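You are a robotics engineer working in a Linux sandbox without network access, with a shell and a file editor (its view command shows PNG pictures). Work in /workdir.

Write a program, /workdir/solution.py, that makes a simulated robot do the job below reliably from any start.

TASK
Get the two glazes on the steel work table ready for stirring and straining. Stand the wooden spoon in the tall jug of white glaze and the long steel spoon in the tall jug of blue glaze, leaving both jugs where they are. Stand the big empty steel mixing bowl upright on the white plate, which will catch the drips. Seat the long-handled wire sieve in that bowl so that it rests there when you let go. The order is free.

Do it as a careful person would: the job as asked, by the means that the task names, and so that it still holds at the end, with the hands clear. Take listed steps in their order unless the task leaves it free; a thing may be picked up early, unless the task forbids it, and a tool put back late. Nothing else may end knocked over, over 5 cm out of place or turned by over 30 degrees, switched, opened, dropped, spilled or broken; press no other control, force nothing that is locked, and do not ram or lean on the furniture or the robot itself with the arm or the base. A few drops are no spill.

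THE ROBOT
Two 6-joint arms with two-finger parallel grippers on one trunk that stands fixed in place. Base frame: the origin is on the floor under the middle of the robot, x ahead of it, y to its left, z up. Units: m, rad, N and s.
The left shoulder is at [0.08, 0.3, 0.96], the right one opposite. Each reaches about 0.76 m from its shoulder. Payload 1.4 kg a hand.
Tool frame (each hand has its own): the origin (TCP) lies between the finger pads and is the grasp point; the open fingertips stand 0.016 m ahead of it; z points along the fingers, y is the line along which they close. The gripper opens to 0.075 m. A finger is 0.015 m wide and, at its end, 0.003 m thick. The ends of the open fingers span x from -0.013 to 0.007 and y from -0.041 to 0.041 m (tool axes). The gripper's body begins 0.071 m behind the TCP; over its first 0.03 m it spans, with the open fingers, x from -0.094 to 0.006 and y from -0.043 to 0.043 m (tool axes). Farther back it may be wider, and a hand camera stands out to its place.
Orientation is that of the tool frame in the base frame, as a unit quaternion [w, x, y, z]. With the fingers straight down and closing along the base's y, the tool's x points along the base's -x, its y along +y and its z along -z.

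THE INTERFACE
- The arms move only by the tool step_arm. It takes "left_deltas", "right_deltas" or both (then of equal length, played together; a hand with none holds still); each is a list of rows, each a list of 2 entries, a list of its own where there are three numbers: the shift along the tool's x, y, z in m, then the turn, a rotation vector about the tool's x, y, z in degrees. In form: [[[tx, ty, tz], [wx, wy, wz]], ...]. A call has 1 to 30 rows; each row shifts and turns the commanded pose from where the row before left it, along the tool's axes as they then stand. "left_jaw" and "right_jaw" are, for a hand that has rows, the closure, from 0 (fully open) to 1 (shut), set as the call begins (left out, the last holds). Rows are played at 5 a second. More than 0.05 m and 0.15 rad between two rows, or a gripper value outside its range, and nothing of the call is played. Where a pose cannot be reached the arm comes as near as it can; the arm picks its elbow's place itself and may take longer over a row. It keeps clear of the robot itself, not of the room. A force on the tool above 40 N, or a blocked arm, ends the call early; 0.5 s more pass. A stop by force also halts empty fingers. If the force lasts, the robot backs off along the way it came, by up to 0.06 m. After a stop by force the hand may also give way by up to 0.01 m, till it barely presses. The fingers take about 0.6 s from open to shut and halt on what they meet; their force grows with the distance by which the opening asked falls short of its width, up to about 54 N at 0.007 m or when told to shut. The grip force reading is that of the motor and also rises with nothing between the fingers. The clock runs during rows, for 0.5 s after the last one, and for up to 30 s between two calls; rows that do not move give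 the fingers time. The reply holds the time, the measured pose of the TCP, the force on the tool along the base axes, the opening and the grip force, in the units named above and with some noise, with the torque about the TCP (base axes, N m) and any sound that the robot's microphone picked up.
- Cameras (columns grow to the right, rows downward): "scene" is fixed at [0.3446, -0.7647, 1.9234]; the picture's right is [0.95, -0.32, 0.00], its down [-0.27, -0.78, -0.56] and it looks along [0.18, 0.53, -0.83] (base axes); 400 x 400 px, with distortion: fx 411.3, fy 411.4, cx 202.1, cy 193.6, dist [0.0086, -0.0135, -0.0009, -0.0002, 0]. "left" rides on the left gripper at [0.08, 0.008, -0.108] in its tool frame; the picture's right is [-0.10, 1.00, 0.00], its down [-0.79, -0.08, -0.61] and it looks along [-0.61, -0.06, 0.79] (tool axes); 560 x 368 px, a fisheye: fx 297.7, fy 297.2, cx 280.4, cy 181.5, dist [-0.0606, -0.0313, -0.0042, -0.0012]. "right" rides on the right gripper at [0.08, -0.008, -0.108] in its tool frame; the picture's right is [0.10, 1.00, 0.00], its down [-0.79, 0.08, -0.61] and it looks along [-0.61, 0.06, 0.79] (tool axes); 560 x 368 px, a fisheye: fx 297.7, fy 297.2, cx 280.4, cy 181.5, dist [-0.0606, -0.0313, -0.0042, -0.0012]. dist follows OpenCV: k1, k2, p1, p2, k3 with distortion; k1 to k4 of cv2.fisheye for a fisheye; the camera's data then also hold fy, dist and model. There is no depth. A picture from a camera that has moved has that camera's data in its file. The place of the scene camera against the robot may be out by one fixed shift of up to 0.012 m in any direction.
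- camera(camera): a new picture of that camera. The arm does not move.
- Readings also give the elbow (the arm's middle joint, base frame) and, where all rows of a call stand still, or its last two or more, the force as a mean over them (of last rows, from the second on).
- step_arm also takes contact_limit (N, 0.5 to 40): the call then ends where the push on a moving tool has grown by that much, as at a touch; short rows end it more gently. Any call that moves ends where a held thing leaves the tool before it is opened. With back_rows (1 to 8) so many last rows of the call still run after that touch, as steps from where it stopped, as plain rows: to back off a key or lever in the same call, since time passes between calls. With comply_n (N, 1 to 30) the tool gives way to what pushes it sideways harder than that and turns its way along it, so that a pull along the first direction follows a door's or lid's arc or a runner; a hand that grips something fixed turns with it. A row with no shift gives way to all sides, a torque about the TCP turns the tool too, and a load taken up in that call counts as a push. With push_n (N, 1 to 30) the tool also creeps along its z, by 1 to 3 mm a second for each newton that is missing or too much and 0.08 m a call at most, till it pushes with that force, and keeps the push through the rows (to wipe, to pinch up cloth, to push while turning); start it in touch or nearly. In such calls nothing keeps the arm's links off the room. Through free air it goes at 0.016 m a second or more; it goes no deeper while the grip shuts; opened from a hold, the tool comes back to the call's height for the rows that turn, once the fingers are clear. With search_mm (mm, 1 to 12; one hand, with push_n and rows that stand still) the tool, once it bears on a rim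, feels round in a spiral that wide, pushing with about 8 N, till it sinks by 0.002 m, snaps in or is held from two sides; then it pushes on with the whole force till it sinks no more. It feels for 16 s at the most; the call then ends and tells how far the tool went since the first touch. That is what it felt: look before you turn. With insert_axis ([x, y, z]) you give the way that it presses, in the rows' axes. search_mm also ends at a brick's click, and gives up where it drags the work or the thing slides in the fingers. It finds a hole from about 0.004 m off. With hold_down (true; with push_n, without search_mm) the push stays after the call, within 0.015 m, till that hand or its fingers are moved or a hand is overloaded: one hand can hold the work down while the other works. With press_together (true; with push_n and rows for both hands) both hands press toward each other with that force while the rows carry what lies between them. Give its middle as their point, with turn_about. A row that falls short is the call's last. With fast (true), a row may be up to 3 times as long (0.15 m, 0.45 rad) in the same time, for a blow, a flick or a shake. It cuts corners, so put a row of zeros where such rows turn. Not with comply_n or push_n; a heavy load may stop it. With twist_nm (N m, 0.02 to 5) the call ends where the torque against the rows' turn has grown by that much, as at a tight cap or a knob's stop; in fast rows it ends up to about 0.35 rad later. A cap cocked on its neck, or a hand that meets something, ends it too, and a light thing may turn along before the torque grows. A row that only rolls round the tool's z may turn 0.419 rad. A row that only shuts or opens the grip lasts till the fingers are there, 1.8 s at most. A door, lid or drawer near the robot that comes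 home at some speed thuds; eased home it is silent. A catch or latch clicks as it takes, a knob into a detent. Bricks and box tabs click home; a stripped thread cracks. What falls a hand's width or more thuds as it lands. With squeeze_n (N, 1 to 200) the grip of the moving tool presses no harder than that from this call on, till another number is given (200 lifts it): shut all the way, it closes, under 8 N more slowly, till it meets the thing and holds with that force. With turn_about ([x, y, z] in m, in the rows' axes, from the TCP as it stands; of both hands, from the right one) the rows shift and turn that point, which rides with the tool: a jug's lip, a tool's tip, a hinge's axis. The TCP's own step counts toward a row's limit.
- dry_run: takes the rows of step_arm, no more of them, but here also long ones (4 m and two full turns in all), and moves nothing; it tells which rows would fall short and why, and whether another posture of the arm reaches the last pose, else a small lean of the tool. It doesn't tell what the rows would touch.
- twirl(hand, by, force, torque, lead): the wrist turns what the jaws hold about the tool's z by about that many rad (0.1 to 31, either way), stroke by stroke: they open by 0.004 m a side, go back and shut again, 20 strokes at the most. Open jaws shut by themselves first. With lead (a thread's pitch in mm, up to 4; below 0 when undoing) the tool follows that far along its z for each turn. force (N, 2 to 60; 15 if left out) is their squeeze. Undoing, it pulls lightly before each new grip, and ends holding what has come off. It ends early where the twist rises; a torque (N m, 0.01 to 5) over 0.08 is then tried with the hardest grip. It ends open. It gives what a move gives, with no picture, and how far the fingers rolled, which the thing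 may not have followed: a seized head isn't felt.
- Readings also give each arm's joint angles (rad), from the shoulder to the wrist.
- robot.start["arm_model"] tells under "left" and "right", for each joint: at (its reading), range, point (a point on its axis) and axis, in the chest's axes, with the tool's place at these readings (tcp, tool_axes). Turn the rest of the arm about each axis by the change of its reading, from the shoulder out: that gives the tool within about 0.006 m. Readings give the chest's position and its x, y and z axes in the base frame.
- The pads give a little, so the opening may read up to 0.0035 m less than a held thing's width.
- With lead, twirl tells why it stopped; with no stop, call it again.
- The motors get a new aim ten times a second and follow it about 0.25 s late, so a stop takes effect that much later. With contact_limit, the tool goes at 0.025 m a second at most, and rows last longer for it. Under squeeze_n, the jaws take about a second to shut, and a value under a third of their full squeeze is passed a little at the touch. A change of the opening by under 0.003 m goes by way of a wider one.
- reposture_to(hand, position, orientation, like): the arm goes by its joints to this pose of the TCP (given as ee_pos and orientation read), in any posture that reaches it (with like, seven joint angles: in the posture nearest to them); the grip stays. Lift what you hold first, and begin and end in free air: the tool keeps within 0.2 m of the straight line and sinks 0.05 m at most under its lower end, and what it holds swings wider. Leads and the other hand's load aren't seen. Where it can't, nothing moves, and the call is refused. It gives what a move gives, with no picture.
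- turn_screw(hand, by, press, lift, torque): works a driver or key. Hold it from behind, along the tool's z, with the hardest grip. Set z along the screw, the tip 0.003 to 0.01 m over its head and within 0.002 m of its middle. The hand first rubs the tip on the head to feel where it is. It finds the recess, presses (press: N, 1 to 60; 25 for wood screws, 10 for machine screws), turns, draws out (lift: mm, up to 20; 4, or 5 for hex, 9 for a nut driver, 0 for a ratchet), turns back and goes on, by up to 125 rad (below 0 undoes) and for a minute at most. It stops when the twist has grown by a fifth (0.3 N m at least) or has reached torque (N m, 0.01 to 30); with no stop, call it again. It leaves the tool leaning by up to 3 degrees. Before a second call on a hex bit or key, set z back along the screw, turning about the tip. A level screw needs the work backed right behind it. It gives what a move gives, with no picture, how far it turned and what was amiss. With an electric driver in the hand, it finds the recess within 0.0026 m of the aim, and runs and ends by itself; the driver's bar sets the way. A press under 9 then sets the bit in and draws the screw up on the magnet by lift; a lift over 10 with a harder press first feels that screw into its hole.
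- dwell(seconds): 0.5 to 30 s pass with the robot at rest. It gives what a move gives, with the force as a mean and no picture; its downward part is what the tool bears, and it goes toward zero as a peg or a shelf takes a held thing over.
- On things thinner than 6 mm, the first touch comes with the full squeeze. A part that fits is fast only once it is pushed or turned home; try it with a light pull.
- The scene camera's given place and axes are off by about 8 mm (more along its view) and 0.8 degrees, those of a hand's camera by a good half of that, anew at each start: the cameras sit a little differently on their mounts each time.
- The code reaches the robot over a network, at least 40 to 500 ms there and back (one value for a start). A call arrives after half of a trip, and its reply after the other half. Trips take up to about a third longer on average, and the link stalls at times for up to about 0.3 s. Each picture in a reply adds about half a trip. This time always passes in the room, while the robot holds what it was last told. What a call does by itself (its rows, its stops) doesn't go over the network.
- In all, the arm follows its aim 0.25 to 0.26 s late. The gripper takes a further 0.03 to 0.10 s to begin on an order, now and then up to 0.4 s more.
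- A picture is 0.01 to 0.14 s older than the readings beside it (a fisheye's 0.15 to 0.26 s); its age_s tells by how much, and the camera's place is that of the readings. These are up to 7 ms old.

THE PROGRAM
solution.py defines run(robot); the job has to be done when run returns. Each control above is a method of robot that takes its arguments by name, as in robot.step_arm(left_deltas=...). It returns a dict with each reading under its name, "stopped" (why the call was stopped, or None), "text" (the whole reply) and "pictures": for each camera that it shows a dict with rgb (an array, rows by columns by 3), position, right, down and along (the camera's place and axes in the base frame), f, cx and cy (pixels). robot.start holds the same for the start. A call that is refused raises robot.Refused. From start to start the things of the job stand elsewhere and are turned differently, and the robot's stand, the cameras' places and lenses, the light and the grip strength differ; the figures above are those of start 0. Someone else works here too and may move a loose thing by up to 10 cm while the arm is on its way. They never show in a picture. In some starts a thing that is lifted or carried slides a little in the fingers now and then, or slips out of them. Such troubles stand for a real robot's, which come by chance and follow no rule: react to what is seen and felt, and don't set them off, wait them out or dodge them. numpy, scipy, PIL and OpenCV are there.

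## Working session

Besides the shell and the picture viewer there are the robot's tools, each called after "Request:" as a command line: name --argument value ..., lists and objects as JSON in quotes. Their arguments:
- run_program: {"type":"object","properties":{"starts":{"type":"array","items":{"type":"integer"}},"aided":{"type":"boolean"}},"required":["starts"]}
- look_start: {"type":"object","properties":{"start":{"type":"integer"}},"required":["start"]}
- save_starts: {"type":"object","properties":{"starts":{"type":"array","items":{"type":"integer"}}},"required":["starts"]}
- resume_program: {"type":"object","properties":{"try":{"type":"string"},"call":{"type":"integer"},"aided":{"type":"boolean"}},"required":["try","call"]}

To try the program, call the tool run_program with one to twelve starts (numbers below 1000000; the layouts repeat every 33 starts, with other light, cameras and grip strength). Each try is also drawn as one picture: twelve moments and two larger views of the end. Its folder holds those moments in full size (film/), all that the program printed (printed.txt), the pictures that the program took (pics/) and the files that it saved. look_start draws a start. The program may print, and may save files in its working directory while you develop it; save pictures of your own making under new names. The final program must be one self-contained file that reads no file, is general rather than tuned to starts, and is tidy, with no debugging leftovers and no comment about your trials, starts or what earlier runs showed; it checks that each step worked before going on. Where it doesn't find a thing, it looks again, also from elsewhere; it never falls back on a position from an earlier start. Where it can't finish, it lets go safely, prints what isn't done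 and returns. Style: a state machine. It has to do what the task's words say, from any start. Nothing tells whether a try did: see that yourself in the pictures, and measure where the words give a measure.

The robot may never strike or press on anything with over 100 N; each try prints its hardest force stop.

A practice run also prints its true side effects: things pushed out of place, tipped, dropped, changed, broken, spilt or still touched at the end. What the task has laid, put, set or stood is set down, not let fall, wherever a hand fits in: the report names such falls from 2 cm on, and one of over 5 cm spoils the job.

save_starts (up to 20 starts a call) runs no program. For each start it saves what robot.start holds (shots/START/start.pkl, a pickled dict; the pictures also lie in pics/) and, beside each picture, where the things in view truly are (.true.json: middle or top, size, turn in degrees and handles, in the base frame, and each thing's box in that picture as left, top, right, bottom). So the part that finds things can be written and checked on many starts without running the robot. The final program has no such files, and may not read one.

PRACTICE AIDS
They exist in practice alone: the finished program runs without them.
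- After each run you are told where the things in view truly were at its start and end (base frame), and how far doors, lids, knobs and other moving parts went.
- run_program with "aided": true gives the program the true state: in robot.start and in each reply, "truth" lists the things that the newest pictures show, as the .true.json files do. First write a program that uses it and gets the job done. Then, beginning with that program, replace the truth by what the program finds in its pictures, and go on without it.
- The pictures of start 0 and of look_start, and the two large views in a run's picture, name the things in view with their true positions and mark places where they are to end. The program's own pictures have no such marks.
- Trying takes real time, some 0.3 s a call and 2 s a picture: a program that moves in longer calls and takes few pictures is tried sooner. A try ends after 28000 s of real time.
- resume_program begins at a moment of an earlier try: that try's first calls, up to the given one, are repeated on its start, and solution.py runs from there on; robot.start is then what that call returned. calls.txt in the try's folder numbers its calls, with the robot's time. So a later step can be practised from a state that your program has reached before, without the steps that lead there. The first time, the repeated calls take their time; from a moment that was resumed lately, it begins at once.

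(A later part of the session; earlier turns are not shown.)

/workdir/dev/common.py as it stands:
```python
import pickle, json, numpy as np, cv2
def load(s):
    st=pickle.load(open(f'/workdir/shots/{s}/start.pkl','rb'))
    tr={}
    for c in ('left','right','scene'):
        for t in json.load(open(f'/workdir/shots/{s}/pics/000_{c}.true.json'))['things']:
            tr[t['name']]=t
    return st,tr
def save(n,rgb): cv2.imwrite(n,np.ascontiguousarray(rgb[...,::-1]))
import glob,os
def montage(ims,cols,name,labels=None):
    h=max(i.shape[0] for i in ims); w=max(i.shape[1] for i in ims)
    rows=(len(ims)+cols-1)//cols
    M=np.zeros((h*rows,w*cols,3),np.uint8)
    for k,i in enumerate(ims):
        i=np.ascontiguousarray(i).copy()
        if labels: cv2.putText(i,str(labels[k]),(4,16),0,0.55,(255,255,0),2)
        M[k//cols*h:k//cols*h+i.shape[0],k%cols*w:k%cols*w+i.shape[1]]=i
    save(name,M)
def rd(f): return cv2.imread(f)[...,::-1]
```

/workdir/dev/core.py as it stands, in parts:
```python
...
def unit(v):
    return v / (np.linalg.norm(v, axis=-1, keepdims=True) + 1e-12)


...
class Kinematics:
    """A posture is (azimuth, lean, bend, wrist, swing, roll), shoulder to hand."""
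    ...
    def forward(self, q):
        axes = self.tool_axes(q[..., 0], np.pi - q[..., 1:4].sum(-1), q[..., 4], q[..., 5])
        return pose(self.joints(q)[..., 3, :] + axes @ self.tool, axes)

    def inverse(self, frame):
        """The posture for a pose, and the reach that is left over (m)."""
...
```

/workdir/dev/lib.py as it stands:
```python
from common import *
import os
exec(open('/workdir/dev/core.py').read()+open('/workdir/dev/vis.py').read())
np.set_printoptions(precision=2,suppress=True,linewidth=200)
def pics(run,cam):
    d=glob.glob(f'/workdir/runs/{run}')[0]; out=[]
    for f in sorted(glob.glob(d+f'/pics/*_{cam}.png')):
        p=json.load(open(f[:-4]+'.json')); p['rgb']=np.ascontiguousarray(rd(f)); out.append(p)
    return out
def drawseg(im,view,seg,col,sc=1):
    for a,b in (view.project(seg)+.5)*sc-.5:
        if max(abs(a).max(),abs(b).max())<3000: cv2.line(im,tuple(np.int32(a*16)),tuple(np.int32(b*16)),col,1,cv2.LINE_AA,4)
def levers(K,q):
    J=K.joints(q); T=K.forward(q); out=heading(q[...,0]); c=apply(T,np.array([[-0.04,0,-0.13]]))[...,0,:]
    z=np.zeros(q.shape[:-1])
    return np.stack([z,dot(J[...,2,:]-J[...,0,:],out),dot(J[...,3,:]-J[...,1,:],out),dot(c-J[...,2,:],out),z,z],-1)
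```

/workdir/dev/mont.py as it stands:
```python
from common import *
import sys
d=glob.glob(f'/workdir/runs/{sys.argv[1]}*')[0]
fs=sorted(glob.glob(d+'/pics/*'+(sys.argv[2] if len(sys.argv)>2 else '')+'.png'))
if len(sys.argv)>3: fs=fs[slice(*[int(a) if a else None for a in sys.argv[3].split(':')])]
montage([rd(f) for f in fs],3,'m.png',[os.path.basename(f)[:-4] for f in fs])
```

Request:
run_program --starts '[7,11,4]' --aided true

```text
start 7: the program ran to its end; ended at 60 s after 37 calls; force stops 0; side effects: wooden spoon is still touched; picture: runs/009_start7/film.png
truly, at the start (base frame, m): wooden spoon middle [0.46, -0.43, 0.908], turned 90.0 degrees; white glaze jug middle [0.482, -0.201, 1.002], turned -75.0 degrees; griddle stand middle [-1.065, -0.272, 0.325], turned 90.0 degrees; serving spoon middle [0.52, -0.45, 0.911], turned 90.0 degrees; blue glaze jug middle [0.492, -0.068, 1.0], turned 16.0 degrees; steel mixing bowl middle [0.65, -0.45, 0.962], turned 90.0 degrees; plate top [0.515, 0.16, 0.905], turned 90.0 degrees; sieve middle [0.411, 0.509, 0.946], turned 175.0 degrees; white plate middle [0.515, 0.16, 0.913], turned 90.0 degrees; teal gel colour middle [0.478, -0.647, 0.956], turned 85.0 degrees; large sponge crumb middle [0.492, 0.012, 0.904], turned 110.0 degrees; lid middle [0.478, -0.647, 1.008], turned 85.0 degrees; egg yellow gel colour middle [0.49, -0.699, 0.956], turned 100.0 degrees; lid middle [0.49, -0.699, 1.008], turned 100.0 degrees; white gel colour middle [0.478, -0.751, 0.956], turned 115.0 degrees; lid middle [0.478, -0.751, 1.008], turned 115.0 degrees
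truly, at the end (base frame, m): wooden spoon middle [0.293, -0.406, 0.943], turned 78.0 degrees; white glaze jug middle [0.482, -0.201, 1.002], turned -75.0 degrees; griddle stand middle [-1.065, -0.272, 0.325], turned 90.0 degrees; serving spoon middle [0.52, -0.45, 0.911], turned 90.0 degrees; blue glaze jug middle [0.492, -0.068, 1.0], turned 16.0 degrees; steel mixing bowl middle [0.65, -0.45, 0.962], turned 90.0 degrees; sieve middle [0.411, 0.509, 0.946], turned 175.0 degrees; white plate middle [0.515, 0.16, 0.913], turned 90.0 degrees; teal gel colour middle [0.478, -0.647, 0.956], turned 85.0 degrees; lid middle [0.478, -0.647, 1.008], turned 85.0 degrees; egg yellow gel colour middle [0.49, -0.699, 0.956], turned 100.0 degrees; lid middle [0.49, -0.699, 1.008], turned 100.0 degrees; white gel colour middle [0.478, -0.751, 0.956], turned 115.0 degrees; lid middle [0.478, -0.751, 1.008], turned 115.0 degrees
 90) cmd [ 0.5584 -0.5323  1.22  ] err [ 1.1 -0.1 -1.1] [-0.4  0.7  0.1] F [0.2, 1.2, -0.3] M [-0.1, 0.01, 0.02] open 0.0102 grip 58.2
     [ 6. -9. -8.] [-4. -2. 13.] [ 0.99879377  0.04841117 -0.00820771] 58.0 61
(-25, 0.45, 1.25, 60, 30, 90) cmd [ 0.4677 -0.4901  1.25  ] err [ 3.9 -1.8 -5.4] [ 0.2  1.4 -0.5] F [3.3, -1.9, 3.1] M [-0.01, 0.04, -0.06] open 0.0102 grip 58.0
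     [ 6. -5. -5.] [-4.  0.  8.] [ 0.99810243  0.05840028 -0.01951802] 73.0 65
(-25, 0.45, 1.25, 60, -30, -60) cmd [ 0.4677 -0.4901  1.25  ] err [ 1.4 -1.5 -2.1] [ 0.5  0.4 -0.3] F [-1.1, -0.1, -0.8] M [0.07, -0.02, 0.05] open 0.0102 grip 58.2
     [  8.  -9. -12.] [ 3.  5. 16.] [0.99724988 0.05632251 0.04817115] -138.0 60
(15, 0.45, 1.35, 90, 0, 0) cmd [ 0.4946 -0.1834  1.35  ] err [ 8.9 -2.3 -9.5] [-0.8  1.9 -0.8] F [3.7, 0.8, 2.6] M [-0.03, 0.05, -0.04] open 0.0102 grip 57.9
     [ 9.  3. -4.] [4. 1. 9.] [0.99887189 0.04589774 0.01217979] 120.0 90
(15, 0.6, 1.35, 110, 0, 0) cmd [ 0.6395 -0.1446  1.35  ] err [ 5.1 -5.  -8.6] [-0.4  1.9 -0.8] F [-4.7, -1.6, -3.5] M [-0.04, 0.1, -0.04] open 0.0102 grip 57.9
     [10.  2. -0.] [ 4. -1. 10.] [ 0.999058    0.04298338 -0.00596251] 19.0 110
(15, 0.45, 1.25, 60, 0, 90) cmd [ 0.4946 -0.1834  1.25  ] err [ 7.6  1.4 -5.9] [-0.4  1.2 -0.2] F [4.0, 0.9, 4.5] M [-0.02, -0.03, 0.01] open 0.0102 grip 58.4
     [ 7.  0. -7.] [-1. -3.  9.] [ 0.99854477  0.05032325 -0.01938856] 97.0 61
UNREACH [6.17982043e-01 7.17258292e-01 0.00000000e+00 1.55166974e+00
 5.55111512e-17 1.57079633e+00] 0.20520052856507087 -0.007242610528103155
(40, 0.55, 1.25, 80, 30, 0) cmd [0.4812 0.0536 1.25  ] err [ 4.6 -3.5 -6.9] [-0.6  2.  -1.3] F [-4.9, -3.0, -4.7] M [-0.05, 0.08, -0.05] open 0.0102 grip 57.9
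     [ 2.  6. -7.] [6. 0. 7.] [9.98282032e-01 5.85911636e-02 2.44016754e-04] -165.0 82
(0, 0.3, 1.25, 60, 0, 0) cmd [ 0.3599 -0.2999  1.25  ] err [3.8 1.7 2.4] [-0.2  0.4  0. ] F [1.7, 0.7, 3.1] M [0.0, -0.1, 0.02] open 0.01 grip 57.8
     [ 6.  3. -8.] [ 4.  3. 10.] [0.99834943 0.05306335 0.02197012] 175.0 62
(-25, 0.3, 1.15, 40, 0, 65) cmd [ 0.3318 -0.4267  1.15  ] err [ 3.  -0.   0.5] [-0.3  0.6  0.2] F [1.5, -0.4, 2.7] M [-0.07, 0.01, 0.04] open 0.01 grip 58.1
     [ 6. -3. -9.] [ 1.  0. 11.] [ 0.99732735  0.06871128 -0.0248378 ] 75.0 43
(-25, 0.25, 0.95, 0, 0, 65) cmd [ 0.2865 -0.4056  0.95  ] err [ 2.4 -0.3  3. ] [-0.6 -0.2 -0.2] F [-0.6, 0.8, 0.1] M [-0.01, -0.01, 0.04] open 0.01 grip 57.8
     [  4.  -0. -10.] [ 1.  4. 10.] [ 0.99806905  0.05639468 -0.02603492] 78.0 4

start 11: the program ran to its end; ended at 59 s after 37 calls; force stops 0; side effects: wooden spoon is still touched; picture: runs/009_start11/film.png
truly, at the start (base frame, m): wooden spoon middle [0.46, -0.43, 0.908], turned 90.0 degrees; white glaze jug middle [0.482, -0.201, 1.002], turned -75.0 degrees; serving spoon middle [0.52, -0.45, 0.911], turned 90.0 degrees; blue glaze jug middle [0.492, -0.068, 1.0], turned 16.0 degrees; steel mixing bowl middle [0.65, -0.45, 0.962], turned 90.0 degrees; plate top [0.515, 0.16, 0.905], turned 90.0 degrees; sieve middle [0.521, 0.489, 0.946], turned -93.0 degrees; white plate middle [0.515, 0.16, 0.913], turned 90.0 degrees; teal gel colour middle [0.478, -0.647, 0.956], turned 85.0 degrees; large sponge crumb middle [0.492, 0.012, 0.904], turned 110.0 degrees; lid middle [0.478, -0.647, 1.008], turned 85.0 degrees; egg yellow gel colour middle [0.49, -0.699, 0.956], turned 100.0 degrees; lid middle [0.49, -0.699, 1.008], turned 100.0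 degrees; white gel colour middle [0.478, -0.751, 0.956], turned 115.0 degrees; lid middle [0.478, -0.751, 1.008], turned 115.0 degrees
truly, at the end (base frame, m): wooden spoon middle [0.29, -0.409, 0.944], turned 80.0 degrees; white glaze jug middle [0.482, -0.201, 1.002], turned -75.0 degrees; griddle stand middle [-1.065, -0.272, 0.325], turned 90.0 degrees; serving spoon middle [0.52, -0.45, 0.911], turned 90.0 degrees; blue glaze jug middle [0.492, -0.068, 1.0], turned 16.0 degrees; steel mixing bowl middle [0.65, -0.45, 0.962], turned 90.0 degrees; sieve middle [0.521, 0.489, 0.946], turned -93.0 degrees; white plate middle [0.515, 0.16, 0.913], turned 90.0 degrees; teal gel colour middle [0.478, -0.647, 0.956], turned 85.0 degrees; lid middle [0.478, -0.647, 1.008], turned 85.0 degrees; egg yellow gel colour middle [0.49, -0.699, 0.956], turned 100.0 degrees; lid middle [0.49, -0.699, 1.008], turned 100.0 degrees; white gel colour middle [0.478, -0.751, 0.956], turned 115.0 degrees; lid middle [0.478, -0.751, 1.008], turned 115.0 degrees
, 0.55, 1.22, 60, 0, 90) cmd [ 0.5585 -0.5324  1.22  ] err [ 1.3 -0.4 -2.3] [-0.4  1.1 -0.2] F [-6.1, 3.8, -5.9] M [-0.1, -0.04, 0.04] open 0.0102 grip 54.7
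     [ 2. -7.  0.] [-5.  3.  5.] [ 0.99928924 -0.00433548 -0.03744621] 60.0 64
(-25, 0.45, 1.25, 60, 30, 90) cmd [ 0.4678 -0.4902  1.25  ] err [ 3.5 -0.5 -6.2] [ 0.2  1.6 -0.8] F [2.6, -1.1, 2.7] M [0.01, 0.1, -0.06] open 0.0102 grip 54.5
     [ 1. -4.  2.] [-3.  4.  0.] [ 0.99978304 -0.00516697 -0.0201787 ] 75.0 67
(-25, 0.45, 1.25, 60, -30, -60) cmd [ 0.4678 -0.4902  1.25  ] err [ 2.7 -1.6 -4. ] [ 0.4  0.7 -0.4] F [-2.8, 0.1, -3.1] M [0.03, -0.05, 0.02] open 0.0102 grip 55.0
     [  6. -10.  -3.] [ 3. -3. 11.] [0.99859345 0.02321483 0.04766743] -137.0 61
(15, 0.45, 1.35, 90, 0, 0) cmd [ 0.4947 -0.1835  1.35  ] err [ 10.   -2.9 -12.4] [-0.8  2.1 -0.8] F [2.4, 0.7, 2.9] M [-0.02, 0.1, -0.06] open 0.0102 grip 55.0
     [3. 4. 5.] [-6.  3.  4.] [ 0.99932496 -0.0113311   0.03494603] -31.0 91
(15, 0.6, 1.35, 110, 0, 0) cmd [ 0.6396 -0.1447  1.35  ] err [  6.9  -3.5 -10.3] [-0.5  1.7 -0.6] F [-5.7, -0.5, -3.4] M [-0.04, 0.05, -0.06] open 0.0102 grip 55.0
     [3. 3. 8.] [-7.  2.  6.] [ 0.9986966  -0.02103002  0.04650628] 11.0 111
(15, 0.45, 1.25, 60, 0, 90) cmd [ 0.4947 -0.1835  1.25  ] err [ 8.2  0.3 -8.4] [-0.7  1.4 -0.2] F [3.1, 0.6, 1.6] M [-0.02, -0.06, 0.01] open 0.0102 grip 55.3
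     [2. 4. 0.] [4. 2. 2.] [ 0.99970536 -0.00563216 -0.02361065] 99.0 63
UNREACH [6.18157996e-01 7.17529432e-01 0.00000000e+00 1.55139860e+00
 5.55111512e-17 1.57079633e+00] 0.20481839994159134 -0.007221617870702857
(40, 0.55, 1.25, 80, 30, 0) cmd [0.4813 0.0535 1.25  ] err [ 7.4 -4.3 -4.3] [-0.4  1.1 -0.9] F [0.4, 0.7, 1.0] M [0.0, 0.08, 0.0] open 0.0102 grip 55.0
     [-2.  9.  0.] [-1.  6.  7.] [ 0.99937902 -0.02407128  0.02573231] -151.0 83
(0, 0.3, 1.25, 60, 0, 0) cmd [ 0.36 -0.3   1.25] err [6.1 1.9 0.6] [-0.4  0.7 -0.1] F [1.1, 1.4, 2.4] M [0.05, -0.08, 0.01] open 0.0102 grip 54.9
     [5. 3. 0.] [-3.  3.  4.] [0.99913616 0.0048774  0.04126921] -179.0 63
(-25, 0.3, 1.15, 40, 0, 65) cmd [ 0.3319 -0.4268  1.15  ] err [ 2.9 -1.2 -0.5] [-0.7  0.8 -0.4] F [1.6, 0.5, 1.9] M [-0.09, 0.0, 0.01] open 0.0102 grip 55.1
     [ 3. -5. -2.] [-3.  1.  5.] [ 0.99980412  0.00960464 -0.0173051 ] 76.0 46
(-25, 0.25, 0.95, 0, 0, 65) cmd [ 0.2866 -0.4057  0.95  ] err [ 1.7 -1.9  2.3] [-0.6  0.1 -0.5] F [0.9, -0.3, 1.7] M [0.03, 0.04, -0.01] open 0.0102 grip 55.4
     [ 2. -1. -8.] [-1.  2.  8.] [ 0.99959814  0.00224222 -0.02825817] 80.0 7

start 4: the program ran to its end; ended at 56 s after 37 calls; force stops 0; side effects: wooden spoon is still touched; picture: runs/009_start4/film.png
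truly, at the start (base frame, m): wooden spoon middle [0.46, -0.43, 0.908], turned 90.0 degrees; white glaze jug middle [0.482, -0.201, 1.002], turned -75.0 degrees; serving spoon middle [0.52, -0.45, 0.911], turned 90.0 degrees; blue glaze jug middle [0.492, -0.068, 1.0], turned 16.0 degrees; steel mixing bowl middle [0.65, -0.45, 0.962], turned 90.0 degrees; plate top [0.515, 0.16, 0.905], turned 90.0 degrees; sieve middle [0.514, 0.494, 0.946], turned 85.0 degrees; white plate middle [0.515, 0.16, 0.913], turned 90.0 degrees; teal gel colour middle [0.478, -0.647, 0.956], turned 85.0 degrees; large sponge crumb middle [0.492, 0.012, 0.904], turned 110.0 degrees; lid middle [0.478, -0.647, 1.008], turned 85.0 degrees; egg yellow gel colour middle [0.49, -0.699, 0.956], turned 100.0 degrees; lid middle [0.49, -0.699, 1.008], turned 100.0 degrees; white gel colour middle [0.478, -0.751, 0.956], turned 115.0 degrees
truly, at the end (base frame, m): wooden spoon middle [0.286, -0.41, 0.94], turned 83.0 degrees; white glaze jug middle [0.482, -0.201, 1.002], turned -75.0 degrees; griddle stand middle [-1.065, -0.272, 0.325], turned 90.0 degrees; serving spoon middle [0.52, -0.45, 0.911], turned 90.0 degrees; blue glaze jug middle [0.492, -0.068, 1.0], turned 16.0 degrees; steel mixing bowl middle [0.65, -0.45, 0.962], turned 90.0 degrees; sieve middle [0.514, 0.494, 0.946], turned 85.0 degrees; white plate middle [0.515, 0.16, 0.913], turned 90.0 degrees; teal gel colour middle [0.478, -0.647, 0.956], turned 85.0 degrees; lid middle [0.478, -0.647, 1.008], turned 85.0 degrees; egg yellow gel colour middle [0.49, -0.699, 0.956], turned 100.0 degrees; lid middle [0.49, -0.699, 1.008], turned 100.0 degrees; white gel colour middle [0.478, -0.751, 0.956], turned 115.0 degrees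; lid middle [0.478, -0.751, 1.008], turned 115.0 degrees
-0.5326  1.22  ] err [ 0.7 -1.  -1.9] [-0.3  0.8  0. ] F [-4.2, 2.7, -5.6] M [-0.05, -0.03, 0.0] open 0.01 grip 58.2
     [  7.  -7. -11.] [-3. -5. 14.] [ 0.99949021 -0.00443935 -0.03161676] 61.0 63
(-25, 0.45, 1.25, 60, 30, 90) cmd [ 0.4678 -0.4904  1.25  ] err [ 3.  -2.5 -5.5] [ 0.2  1.1 -0.2] F [1.8, -0.8, 2.6] M [0.01, 0.07, -0.03] open 0.01 grip 57.9
     [  9.  -6. -11.] [-6. -4. 14.] [ 0.99968787 -0.00853963 -0.02347829] 76.0 67
(-25, 0.45, 1.25, 60, -30, -60) cmd [ 0.4678 -0.4904  1.25  ] err [ 0.6 -2.  -3.4] [ 0.5  0.4 -0.3] F [-3.0, -1.0, -2.9] M [0.03, -0.01, -0.01] open 0.01 grip 57.6
     [10. -5. -6.] [-3.  1. 12.] [ 0.9983861  -0.03131433 -0.04737727] -140.0 58
(15, 0.45, 1.35, 90, 0, 0) cmd [ 0.4947 -0.1837  1.35  ] err [  8.8  -1.7 -14. ] [-0.9  2.2 -0.5] F [2.3, -1.3, -0.7] M [-0.01, 0.03, 0.0] open 0.01 grip 58.5
     [12.  4.  0.] [-1.  1. 12.] [ 0.99838999 -0.02189532 -0.05232608] -134.0 86
(15, 0.6, 1.35, 110, 0, 0) cmd [ 0.6396 -0.1449  1.35  ] err [ 1.8 -4.  -8.5] [-0.5  1.6 -0.5] F [-6.5, -1.4, -5.2] M [-0.01, 0.11, -0.04] open 0.01 grip 57.8
     [12.  8.  3.] [ 2.  5. 13.] [ 0.99877642 -0.01774171 -0.04616164] 9.0 107
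(15, 0.45, 1.25, 60, 0, 90) cmd [ 0.4947 -0.1837  1.25  ] err [ 5.8 -1.  -4.6] [-0.7  0.6  0.2] F [3.8, 1.5, 2.1] M [-0.04, -0.13, 0.05] open 0.01 grip 58.0
     [ 10.   1. -10.] [-1. -4. 13.] [ 0.9994102  -0.02261075 -0.02584572] 100.0 64
UNREACH [ 6.18067197e-01  7.17507999e-01  0.00000000e+00  1.55142003e+00
 -1.11022302e-16  1.57079633e+00] 0.2053945515786728 -0.007225947189713144
(40, 0.55, 1.25, 80, 30, 0) cmd [0.4813 0.0533 1.25  ] err [ 3.5 -4.5 -5.1] [-0.6  1.2 -0.6] F [-3.5, -2.7, -5.0] M [-0.01, 0.06, -0.01] open 0.01 grip 58.1
     [ 8. 14. -5.] [ 2. -1. 17.] [ 0.99844592 -0.0266214  -0.04895971] -140.0 79
(0, 0.3, 1.25, 60, 0, 0) cmd [ 0.36   -0.3002  1.25  ] err [ 4.8  0.2 -1.3] [-0.1  0.5  0.1] F [-0.4, 0.2, -1.3] M [0.01, -0.07, 0.03] open 0.01 grip 58.1
     [10.  1. -5.] [-1.  1. 11.] [ 0.99950152 -0.01484307 -0.02786394] -177.0 59
(-25, 0.3, 1.15, 40, 0, 65) cmd [ 0.3319 -0.427   1.15  ] err [ 3.  -2.7 -1.2] [-0.3  0.4  0.2] F [1.9, 0.6, 1.2] M [-0.04, -0.02, 0.02] open 0.01 grip 58.0
     [  3.  -7. -11.] [-3. -4. 13.] [ 0.9993344  -0.00754543 -0.0356907 ] 78.0 44
(-25, 0.25, 0.95, 0, 0, 65) cmd [ 0.2866 -0.4059  0.95  ] err [ 1.  -2.9  2.4] [-0.4 -0.2  0.1] F [0.8, 0.5, 0.9] M [0.05, 0.01, 0.01] open 0.01 grip 58.1
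     [ -2.  -1. -12.] [-1. -1. 12.] [ 0.99944114 -0.02365877 -0.02361515] 83.0 5
```

```bash
cd /workdir/runs; head -60 009_start7/printed.txt; head -32 009_start11/printed.txt | cut -c1-220;  head -32 009_start4/printed.txt | cut -c1-220
```

```text
UNREACH [-0.41051143  0.72085667  0.56449777  1.85623821  0.          1.1602849 ] -0.08035264704496581 0.020418499038343474
hover cmd [ 0.2937 -0.3759  1.    ] err [-1.4  0.4 -4.6] [ 0.3  0.9 -0. ] F [0.5, 0.2, -2.3] M [0.0, -0.03, -0.05] open 0.0381 grip 0.1
near cmd [ 0.46  -0.43   0.929] err [-0.8  1.7  2.2] [-0.2 -0.4  0.6] F [-7.0, 2.2, -1.7] M [0.01, 0.0, 0.04] open 0.0381 grip 0.0
BAD time_s: 7.6
left_ee_pos: [0.3059, 0.3005, 0.8841]
left_orientation: [0.0, -0.001, 1.0, -0.002]
left_ft_force: [-0.6, -0.6, 0.0]
left_moment: [-0.01, 0.02, -0.01]
left_opening: 0.075
left_grasp_force: 0.1
left_joint angles: [-0.003, 0.14, 0.0, 2.066, 0.935, 1.567, -0.003]
left_elbow: [0.117, 0.3, 1.221]
right_ee_pos: [0.4594, -0.429, 0.9148]
right_orientation: [0.002, 0.705, 0.709, 0.002]
right_ft_force: [-6.5, 3.6, -1.5]
right_moment: [-0.05, -0.04, 0.06]
right_opening: 0.0381
right_grasp_force: 0.0
right_joint angles: [-0.408, 0.665, 0.0, 1.197, 1.278, 1.569, 1.155]
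right_elbow: [0.2279, -0.373, 1.1681]
right joints allow a turn about the tool's z of: [0.873, -3.316]
chest position: [-0.0001, 0.0001, 0.9599]
chest axes: [[1.0, 0.0, 0.0], [0.0, 1.0, 0.0], [0.0, 0.0, 1.0]]
stopped in row 8 (right hand): the force on the tool changed by as much as was asked; the commanded pose now lies on the row's line, as far along as the tool got
touch cmd [ 0.4594 -0.429   0.9148] err [0. 0. 0.] [0. 0. 0.] F [-6.5, 3.6, -1.5] M [-0.05, -0.04, 0.06] open 0.0381 grip 0.0
time_s: 7.6
left_ee_pos: [0.3059, 0.3005, 0.8841]
left_orientation: [0.0, -0.001, 1.0, -0.002]
left_ft_force: [-0.6, -0.6, 0.0]
left_moment: [-0.01, 0.02, -0.01]
left_opening: 0.075
left_grasp_force: 0.1
left_joint angles: [-0.003, 0.14, 0.0, 2.066, 0.935, 1.567, -0.003]
left_elbow: [0.117, 0.3, 1.221]
right_ee_pos: [0.4594, -0.429, 0.9148]
right_orientation: [0.002, 0.705, 0.709, 0.002]
right_ft_force: [-6.5, 3.6, -1.5]
right_moment: [-0.05, -0.04, 0.06]
right_opening: 0.0381
right_grasp_force: 0.0
right_joint angles: [-0.408, 0.665, 0.0, 1.197, 1.278, 1.569, 1.155]
right_elbow: [0.2279, -0.373, 1.1681]
right joints allow a turn about the tool's z of: [0.873, -3.316]
chest position: [-0.0001, 0.0001, 0.9599]
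chest axes: [[1.0, 0.0, 0.0], [0.0, 1.0, 0.0], [0.0, 0.0, 1.0]]
stopped in row 8 (right hand): the force on the tool changed by as much as was asked; the commanded pose now lies on the row's line, as far along as the tool got
up cmd [ 0.4594 -0.429   0.9168] err [-0.2  0.  -1.7] [-0.   0.2  0. ] F [-3.8, 2.9, -1.9] M [-0.01, -0.04, -0.01] open 0.0381 grip 0.1
shut cmd [ 0.4594 -0.429   0.9168] err [ 0.4 -0.4  1.6] [-0.1  0.1 -0.2] F [-4.7, 1.6, -0.3] M [0.02, -0.05, -0.01] open 0.0102 grip 57.4
{'name': 'wooden spoon', 'centre': [0.463, -0.43, 0.909], 'size': [0.299, 0.048, 0.016], 'yaw': 88.0, 'tilt': 3, 'foot_top_z': [0.899, 0.918], 'handles': [[0.46, -0.49, 0.907]]}
UNREACH [-0.45176038  0.75902366  0.53954855  1.84302045  0.          1.11903594] -0.0671348841067374 0.01866424225962049
lift cmd [ 0.4594 -0.429   0.9168] err [ 0.4 -0.4  1.6] [-0.1  0.1 -0.2] F [-4.7, 1.6, -0.3] M [0.02, -0.05, -0.01] open 0.0102 grip 57.4
lift cmd [ 0.36  -0.47   1.009] err [ 2.4  0.7 -6. ] [ 0.4  0.9 -0.2] F [2.0, -1.3, -0.5] M [-0.03, -0.03, -0.05] open 0.0102 grip 57.8
(-25, 0.33, 1.0, 0, 0, 65) cmd [ 0.359  -0.4394  1.    ] err [ 0.1 -2.4 -3.5] [ 0.3  0.7 -0.3] F [4.0, -2.6, 1.2] M [-0.01, 0.05, 0.07] open 0.0102 grip 58.4
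     [  2.  -2. -11.] [-2.  2. 10.] [ 0.99890814  0.04452716 -0.01413708] 80.0 2
(-25, 0.33, 1.15, 40, 0, 65) cmd [ 0.359  -0.4394  1.15  ] err [ 0.2 -2.3 -3. ] [ 0.3  1.2 -0.5] F [1.6, 0.2, 0.6] M [-0.02, 0.05, -0.06] open 0.0102 grip 58.3
     [ 6. -3. -9.] [ 1. -0. 11.] [ 0.99836075  0.05701627 -0.00499676] 75.0 42
(-25, 0.33, 1.25, 90, 0, 0) cmd [ 0.359  -0.4394  1.25  ] err [ 4.2 -2.2 -4.3] [ 0.7  1.4 -0.6] F [0.9, -2.5, 1.6] M [0.04, 0.09, 0.0] open 0.0102 grip 57.5
     [10. -5. -4.] [ 3. -1. 11.] [0.99897641 0.04485875 0.00581619] 62.0 90
(-25, 0.5, 1.3, 90, 0, 0) cmd [ 0.5131 -0.5112  1.3   ] err [ 2.5 -0.7 -3. ] [ 0.3  0.8 -0.3] F [-3.8, 0.4, -5.1] M [0.02, -0.07, 0.03] open 0.0102 grip 58.4
     [ 8. -7. -3.] [ 3. -3. 11.] [ 0.99890343  0.04624245 -0.00731986] 48.0 91
UNREACH [-0.41014587  0.71964792  0.56726009  1.85468464  0.          1.16065045] -0.07881391483143085 0.02061752990976523
hover cmd [ 0.2929 -0.376   1.    ] err [ 0.4  1.1 -5.2] [0.2 0.6 0. ] F [-1.0, 0.0, -2.0] M [-0.02, -0.02, 0.03] open 0.038 grip 0.0
near cmd [ 0.46  -0.43   0.929] err [-1.2  2.1  1.5] [ 0.1 -0.2  0.6] F [-4.4, 2.9, -0.7] M [0.0, -0.01, 0.04] open 0.038 grip 0.0
BAD time_s: 7.4
left_ee_pos: [0.3063, 0.2997, 0.8841]
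left_orientation: [0.002, 0.006, 1.0, 0.004]
left_ft_force: [-1.3, -0.7, 0.3]
left_moment: [0.02, 0.01, -0.02]
left_opening: 0.075
left_grasp_force: 0.1
left_joint angles: [0.007, 0.14, 0.0, 2.066, 0.934, 1.58, -0.005]
left_elbow: [0.1171, 0.3001, 1.221]
right_ee_pos: [0.4591, -0.4278, 0.9149]
right_orientation: [0.001, 0.704, 0.71, 0.004]
right_ft_force: [-3.3, 1.6, -0.9]
right_moment: [0.02, -0.01, -0.01]
right_opening: 0.038
right_grasp_force: 0.1
right_joint angles: [-0.408, 0.66, 0.0, 1.206, 1.272, 1.564, 1.152]
right_elbow: [0.227, -0.372, 1.1689]
right joints allow a turn about the tool's z of: [0.873, -3.316]
chest position: [0.0, -0.0, 0.96]
chest axes: [[1.0, 0.0, 0.0], [0.0, 1.0, 0.0], [0.0, 0.0, 1.0]]
stopped in row 8 (right hand): the force on the tool changed by as much as was asked; the commanded pose now lies on the row's line, as far along as the tool got
touch cmd [ 0.4591 -0.4278  0.9149] err [0. 0. 0.] [0. 0. 0.] F [-3.3, 1.6, -0.9] M [0.02, -0.01, -0.01] open 0.038 grip 0.1
time_s: 7.4
left_ee_pos: [0.3063, 0.2997, 0.8841]
left_orientation: [0.002, 0.006, 1.0, 0.004]
left_ft_force: [-1.3, -0.7, 0.3]
left_moment: [0.02, 0.01, -0.02]
left_opening: 0.075
left_grasp_force: 0.1
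UNREACH [-0.40991439  0.71929458  0.56754145  1.85475663  0.          1.16088194] -0.07860180909366998 0.020634007935909193
hover cmd [ 0.2937 -0.3764  1.    ] err [-0.2  0.7 -4.6] [ 0.2  0.8 -0. ] F [0.2, 0.0, -1.7] M [-0.01, -0.06, -0.02] open 0.0381 grip 0.0
near cmd [ 0.46  -0.43   0.929] err [0.4 2.6 2.1] [-0.3 -0.3  0.3] F [-7.8, 3.4, -1.5] M [0.02, -0.04, 0.05] open 0.0381 grip 0.0
BAD time_s: 7.0
left_ee_pos: [0.3063, 0.3004, 0.8849]
left_orientation: [0.002, 0.0, 1.0, -0.003]
left_ft_force: [-0.4, 0.4, -0.2]
left_moment: [0.0, 0.0, -0.03]
left_opening: 0.0751
left_grasp_force: 0.0
left_joint angles: [-0.005, 0.138, 0.0, 2.065, 0.937, 1.566, -0.003]
left_elbow: [0.1159, 0.2999, 1.2211]
right_ee_pos: [0.4587, -0.4279, 0.917]
right_orientation: [0.001, 0.707, 0.708, 0.001]
right_ft_force: [-5.3, 1.8, -1.7]
right_moment: [-0.01, -0.04, -0.03]
right_opening: 0.0381
right_grasp_force: 0.0
right_joint angles: [-0.407, 0.658, 0.0, 1.199, 1.283, 1.569, 1.161]
right_elbow: [0.2269, -0.3721, 1.169]
right joints allow a turn about the tool's z of: [0.873, -3.316]
chest position: [0.0, -0.0002, 0.96]
chest axes: [[1.0, 0.0, 0.0], [0.0, 1.0, 0.0], [0.0, 0.0, 1.0]]
stopped in row 7 (right hand): the force on the tool changed by as much as was asked; the commanded pose now lies on the row's line, as far along as the tool got
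touch cmd [ 0.4587 -0.4279  0.917 ] err [0. 0. 0.] [0. 0. 0.] F [-5.3, 1.8, -1.7] M [-0.01, -0.04, -0.03] open 0.0381 grip 0.0
time_s: 7.0
left_ee_pos: [0.3063, 0.3004, 0.8849]
left_orientation: [0.002, 0.0, 1.0, -0.003]
left_ft_force: [-0.4, 0.4, -0.2]
left_moment: [0.0, 0.0, -0.03]
left_opening: 0.0751
left_grasp_force: 0.0
```

```bash
cd /workdir/dev; python mont.py 009_start7 right; cp m.png m0.png
```

```text
(no output)
```

View /workdir/dev/m0.png

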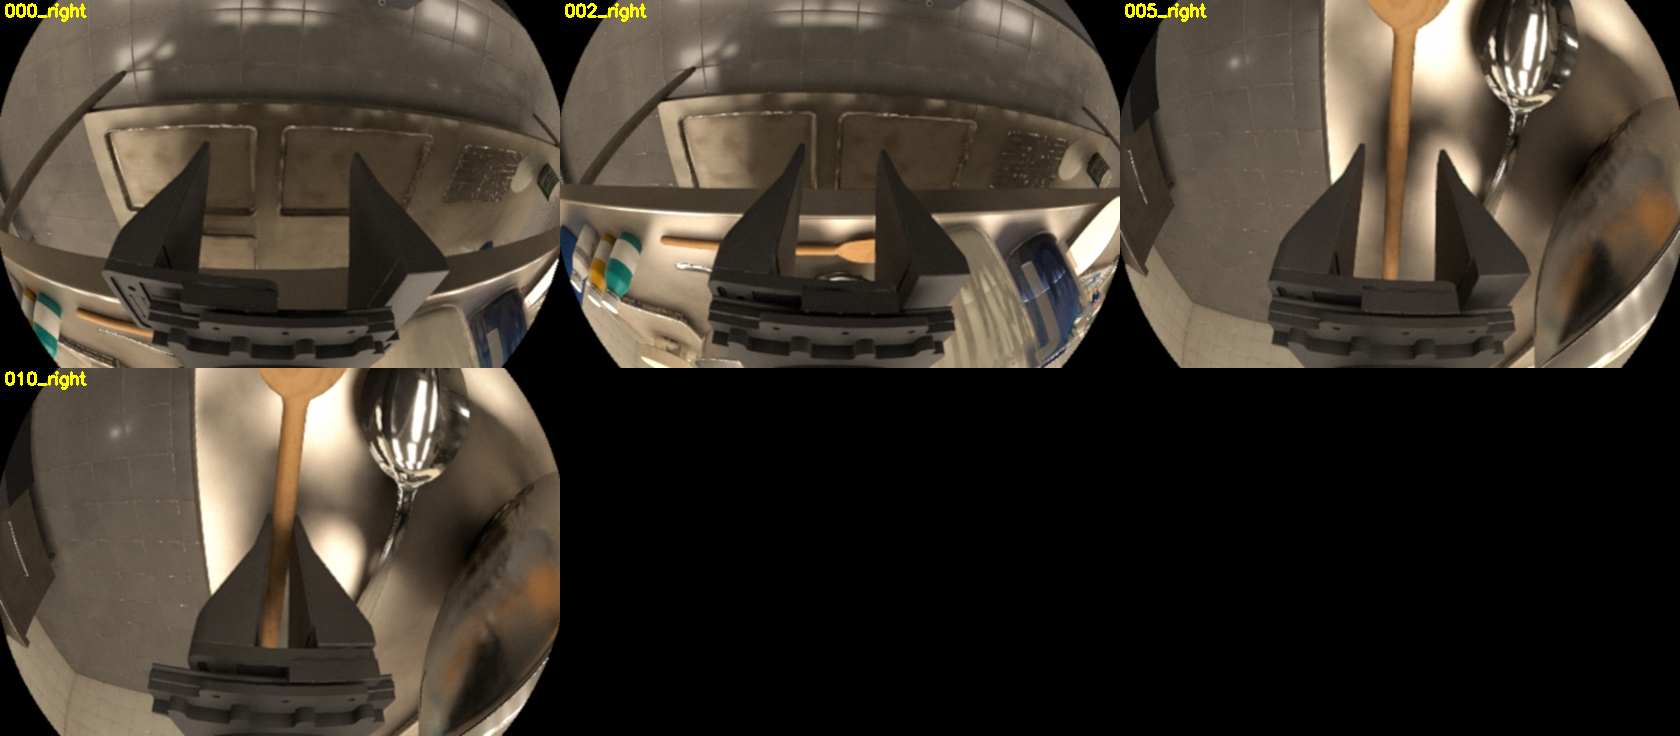

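```bash
cd /workdir/dev; cat > h.py <<'EOF'
from lib import *
from scipy.optimize import least_squares
for s in (7,11,4):
    log=pickle.load(open(f'/workdir/runs/009_start{s}/log.pkl','rb')); st,tr=load(s); K=Kinematics(st,'right')
    T=np.array([l[0] for l in log]); Q=K.inverse(T)[0]; C=np.array([l[1]['centre'] for l in log]); Hd=unit(C-np.array([l[1]['handles'][0] for l in log]))
    lev=levers(K,Q)
    for model in ('none','const','joint','jointsag','constsag','A'):
        def res(x):
            off=x[:3]; dq=x[3:9]; dp=x[9:12]; sag=np.r_[0,x[12:15],0,0]; do=x[15:21]; d=unit(np.r_[1,x[21:23]])
            R=K.forward(Q+(dq if model=='A' else do)+np.radians([0,1,1,5,0,0])*lev)[:,:3,:3]
            P=K.forward(Q+(dq if 'joint' in model or model=='A' else 0)+(sag*lev if 'sag' in model or model=='A' else 0))[:,:3,3]+(dp if 'const' in model else 0)
            return np.r_[((P+R@off-C)*1000).ravel(),(R@d-Hd).ravel()*100,x*[0,0,0,*[10]*6,*[100]*3,*[10]*3,*[20]*6,1,1]]
        r=least_squares(res,np.zeros(23)); x=r.x; n=len(T)*3
        print(s,model,'pos rms %.2f dir rms %.2f'%(r.fun[:n].std(),r.fun[n:2*n].std()*.573),x[:3]*1000,np.degrees(x[3:9]),x[9:12]*1000,np.degrees(x[12:15]),np.degrees(x[15:21]))
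        if model in('constsag',): print(np.c_[np.degrees(Q),r.fun[:n].reshape(-1,3)].round(1))
EOF
python h.py
```

```text
7 none pos rms 1.98 dir rms 0.34 [ 0.96  0.32 10.52] [-0.  0. -0.  0. -0. -0.] [-0. -0. -0.] [ 0. -0. -0.] [-0.56 -0.01 -0.01 -0.01  2.35  0.01]
7 const pos rms 1.54 dir rms 0.32 [0.84 1.9  9.13] [ 0. -0. -0. -0.  0. -0.] [-0.09 -2.74 -3.  ] [-0. -0.  0.] [-0.51 -0.07 -0.07 -0.07  2.52  0.01]
7 joint pos rms 1.21 dir rms 0.32 [-0.37  2.85  9.68] [-0.9   0.19  0.15  0.39  1.53 -0.61] [-0.  0.  0.] [-0. -0.  0.] [-0.43 -0.11 -0.11 -0.11  2.38  0.01]
7 jointsag pos rms 1.02 dir rms 0.32 [-0.67  2.61 11.09] [-0.93 -0.08  0.42 -0.07  1.7  -0.78] [-0. -0. -0.] [ 0.51 -1.3   9.29] [-0.44 -0.11 -0.11 -0.11  2.38  0.01]
7 constsag pos rms 1.41 dir rms 0.32 [ 0.5   2.08 10.13] [ 0. -0.  0.  0.  0.  0.] [-0.57 -2.7  -0.58] [ 0.53 -0.21  5.85] [-0.51 -0.08 -0.08 -0.08  2.5   0.01]
[[-32.2  17.5  66.8  96.4  -0.1  65.    0.1  -0.   -0.9]
 [-32.  -10.   70.   81.2  -0.6  65.1   0.   -1.5   0.5]
 [-24.5 -33.9  96.2  29.3  -1.    0.1  -0.7   0.8  -0.2]
 [-24.8   4.7  56.5  29.6  -0.6  -0.    1.2   2.3  -1.6]
 [-29.4  25.6  29.8  64.9  -0.4  89.4   1.4   2.    0.7]
 [-40.1   6.5  53.7  61.1  28.8  89.8   2.7   1.6  -0.7]
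 [-10.3  12.   41.3  67.5 -29.8 -59.5  -2.9   1.5   2.7]
 [ 14.6   2.8  45.   44.3  -0.4  -0.3   0.   -0.6  -0.2]
 [ 14.5  25.9  37.9   8.2  -0.4  -0.1  -0.8   0.8  -1.6]
 [  9.5   5.2  49.4  66.5  -0.4  90.    1.4  -0.4   0.5]
 [ 30.9  22.6  37.2  41.8  29.2   0.8  -0.2   1.1   1.2]
 [  0.6 -13.3  52.6  81.1  -0.6   0.2   0.2  -3.5   0.5]
 [-31.9 -16.   73.9  82.4  -0.7  65.   -0.3  -1.6   0.2]
 [-33.7  -1.1  98.   82.6  -0.4  65.7  -2.1  -2.3  -0.9]]
7 A pos rms 1.04 dir rms 0.40 [-0.95  1.68 11.56] [-1.03 -0.26 -0.08 -0.25  2.13  0.06] [ 0. -0.  0.] [ 0.69  1.2  10.21] [ 0.  0. -0. -0. -0.  0.]
11 none pos rms 2.93 dir rms 0.35 [-2.74  0.9   5.71] [ 0.  0. -0.  0. -0.  0.] [-0. -0.  0.] [ 0.  0. -0.] [-1.09 -1.11 -1.11 -1.11  2.65 -0.  ]
11 const pos rms 2.05 dir rms 0.35 [-0.05  2.37 10.86] [-0.  0.  0. -0.  0. -0.] [-5.61 -2.04  3.79] [ 0. -0.  0.] [-1.1  -1.09 -1.09 -1.09  2.81 -0.  ]
11 joint pos rms 2.47 dir rms 0.34 [-1.23  2.66  8.59] [-0.41 -0.64  0.38 -0.29  0.57 -1.86] [-0. -0.  0.] [ 0. -0.  0.] [-1.05 -1.01 -1.01 -1.01  2.79 -0.  ]
11 jointsag pos rms 2.36 dir rms 0.34 [-1.38  3.36 10.13] [-0.52 -1.57  0.5  -0.84  0.86 -2.83] [-0. -0.  0.] [2.22 1.03 4.74] [-1.05 -1.03 -1.03 -1.03  2.75 -0.  ]
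11 constsag pos rms 1.76 dir rms 0.34 [ 0.92  1.53 10.3 ] [ 0.  0. -0.  0.  0. -0.] [-6.19 -1.7  -0.65] [ 1.14 -3.41 -2.18] [-1.1  -1.   -1.   -1.    2.92 -0.  ]
[[-32.1  18.   66.   96.9  -0.4  65.2  -2.3   0.6  -0.3]
 [-31.4 -10.   70.3  80.8  -1.3  65.3  -0.1   0.4   0.3]
 [-24.3 -34.3  96.5  29.4  -1.5   0.   -0.    1.6   2. ]
 [-25.2   4.9  57.1  29.2  -0.5  -0.    2.1   4.1   0.7]
 [-29.3  26.   29.2  65.5  -0.9  89.5   2.2   0.8  -0.6]
 [-39.9   6.2  54.1  61.   28.3  90.    4.2   1.1  -0.5]
 [-10.2  12.2  41.5  67.3 -30.  -59.6  -4.2   2.2   0.5]
 [ 14.4   2.5  46.   43.7  -0.2  -0.3  -0.1  -1.8  -1.1]
 [ 14.6  26.2  38.    7.6  -0.2  -0.1   0.4  -0.7  -1.1]
 [  9.4   5.3  49.7  66.5  -0.4  89.7   2.5  -2.9   0.6]
 [ 30.5  23.1  36.4  41.5  29.9   0.3  -0.1  -0.1   1.6]
 [  0.9 -13.1  52.9  80.8  -1.    0.2  -1.8  -2.9  -2. ]
 [-31.6 -16.1  74.2  82.2  -1.8  65.5  -0.4  -0.5  -0. ]
 [-34.   -0.9  98.   82.6  -0.6  65.7  -2.2  -1.9  -0.2]]
11 A pos rms 2.38 dir rms 0.43 [-2.04  3.56 11.08] [-0.78 -1.89 -0.38 -1.11  1.75 -3.77] [ 0. -0.  0.] [2.58 5.35 6.1 ] [ 0. -0.  0.  0.  0. -0.]
4 none pos rms 2.02 dir rms 0.35 [-1.76 -1.5  12.91] [-0.  0.  0.  0.  0.  0.] [0. 0. 0.] [ 0. -0.  0.] [ 0.02  0.1   0.1   0.1  -0.16 -0.  ]
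4 const pos rms 1.65 dir rms 0.30 [-3.32 -1.08 12.57] [-0.  0. -0.  0. -0. -0.] [-1.02  1.19 -2.59] [-0.  0. -0.] [-0.05 -0.15 -0.15 -0.15 -0.52 -0.  ]
4 joint pos rms 1.36 dir rms 0.30 [-3.49 -1.08 11.08] [ 0.53  0.42 -0.29  0.71 -1.16  0.51] [ 0. -0. -0.] [-0. -0.  0.] [-0.14 -0.17 -0.17 -0.17 -0.43 -0.  ]
4 jointsag pos rms 1.30 dir rms 0.30 [-3.59 -0.67 11.92] [ 0.47 -0.07 -0.49  0.46 -1.   -0.02] [-0. -0.  0.] [1.13 1.54 1.91] [-0.13 -0.17 -0.17 -0.17 -0.44 -0.  ]
4 constsag pos rms 1.22 dir rms 0.30 [-3.52 -0.73 13.1 ] [ 0. -0.  0. -0. -0.  0.] [-2.22  1.2   1.2 ] [1.42 0.08 4.28] [-0.1 -0.2 -0.2 -0.2 -0.5 -0. ]
[[-32.1  17.9  66.2  96.8  -0.1  64.8  -0.2   1.5  -1.2]
 [-32.2 -10.   70.3  80.9  -0.   64.8  -0.4   0.5   0.4]
 [-25.4 -34.2  96.5  29.3  -0.    0.1   0.9   2.4   1.4]
 [-25.3   3.8  58.3  29.   -0.    0.1   1.6   2.3   0.1]
 [-29.5  25.8  29.7  65.1  -0.4  89.4  -0.4  -0.6  -0.9]
 [-40.5   6.4  54.1  60.6  29.4  89.7  -0.2   2.    1.4]
 [-10.4  11.5  42.3  66.9 -29.8 -59.5   0.3  -0.8  -1.5]
 [ 14.6   2.2  46.5  43.7  -0.1  -0.3   0.7  -0.3  -0.2]
 [ 14.6  24.9  39.6   7.2  -0.1  -0.1   0.8  -3.8  -1. ]
 [  9.1   4.5  50.4  65.8   0.1  89.3   0.3  -1.3   0.2]
 [ 30.7  22.3  37.6  41.4  30.    0.2  -1.5  -1.    1.3]
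 [  0.  -13.8  54.2  80.2   0.   -0.1   0.2  -0.6   0.1]
 [-32.6 -16.1  74.6  81.7  -0.3  64.6  -0.1   0.8   0.7]
 [-34.4  -0.9  98.   82.5  -0.2  64.7  -2.   -1.1  -0.9]]
4 A pos rms 1.31 dir rms 0.32 [-3.65 -0.64 12.16] [ 0.4  -0.15 -0.69  0.4  -0.8  -0.13] [-0.  0. -0.] [1.23 2.54 2.08] [ 0.  0.  0. -0.  0.  0.]
```

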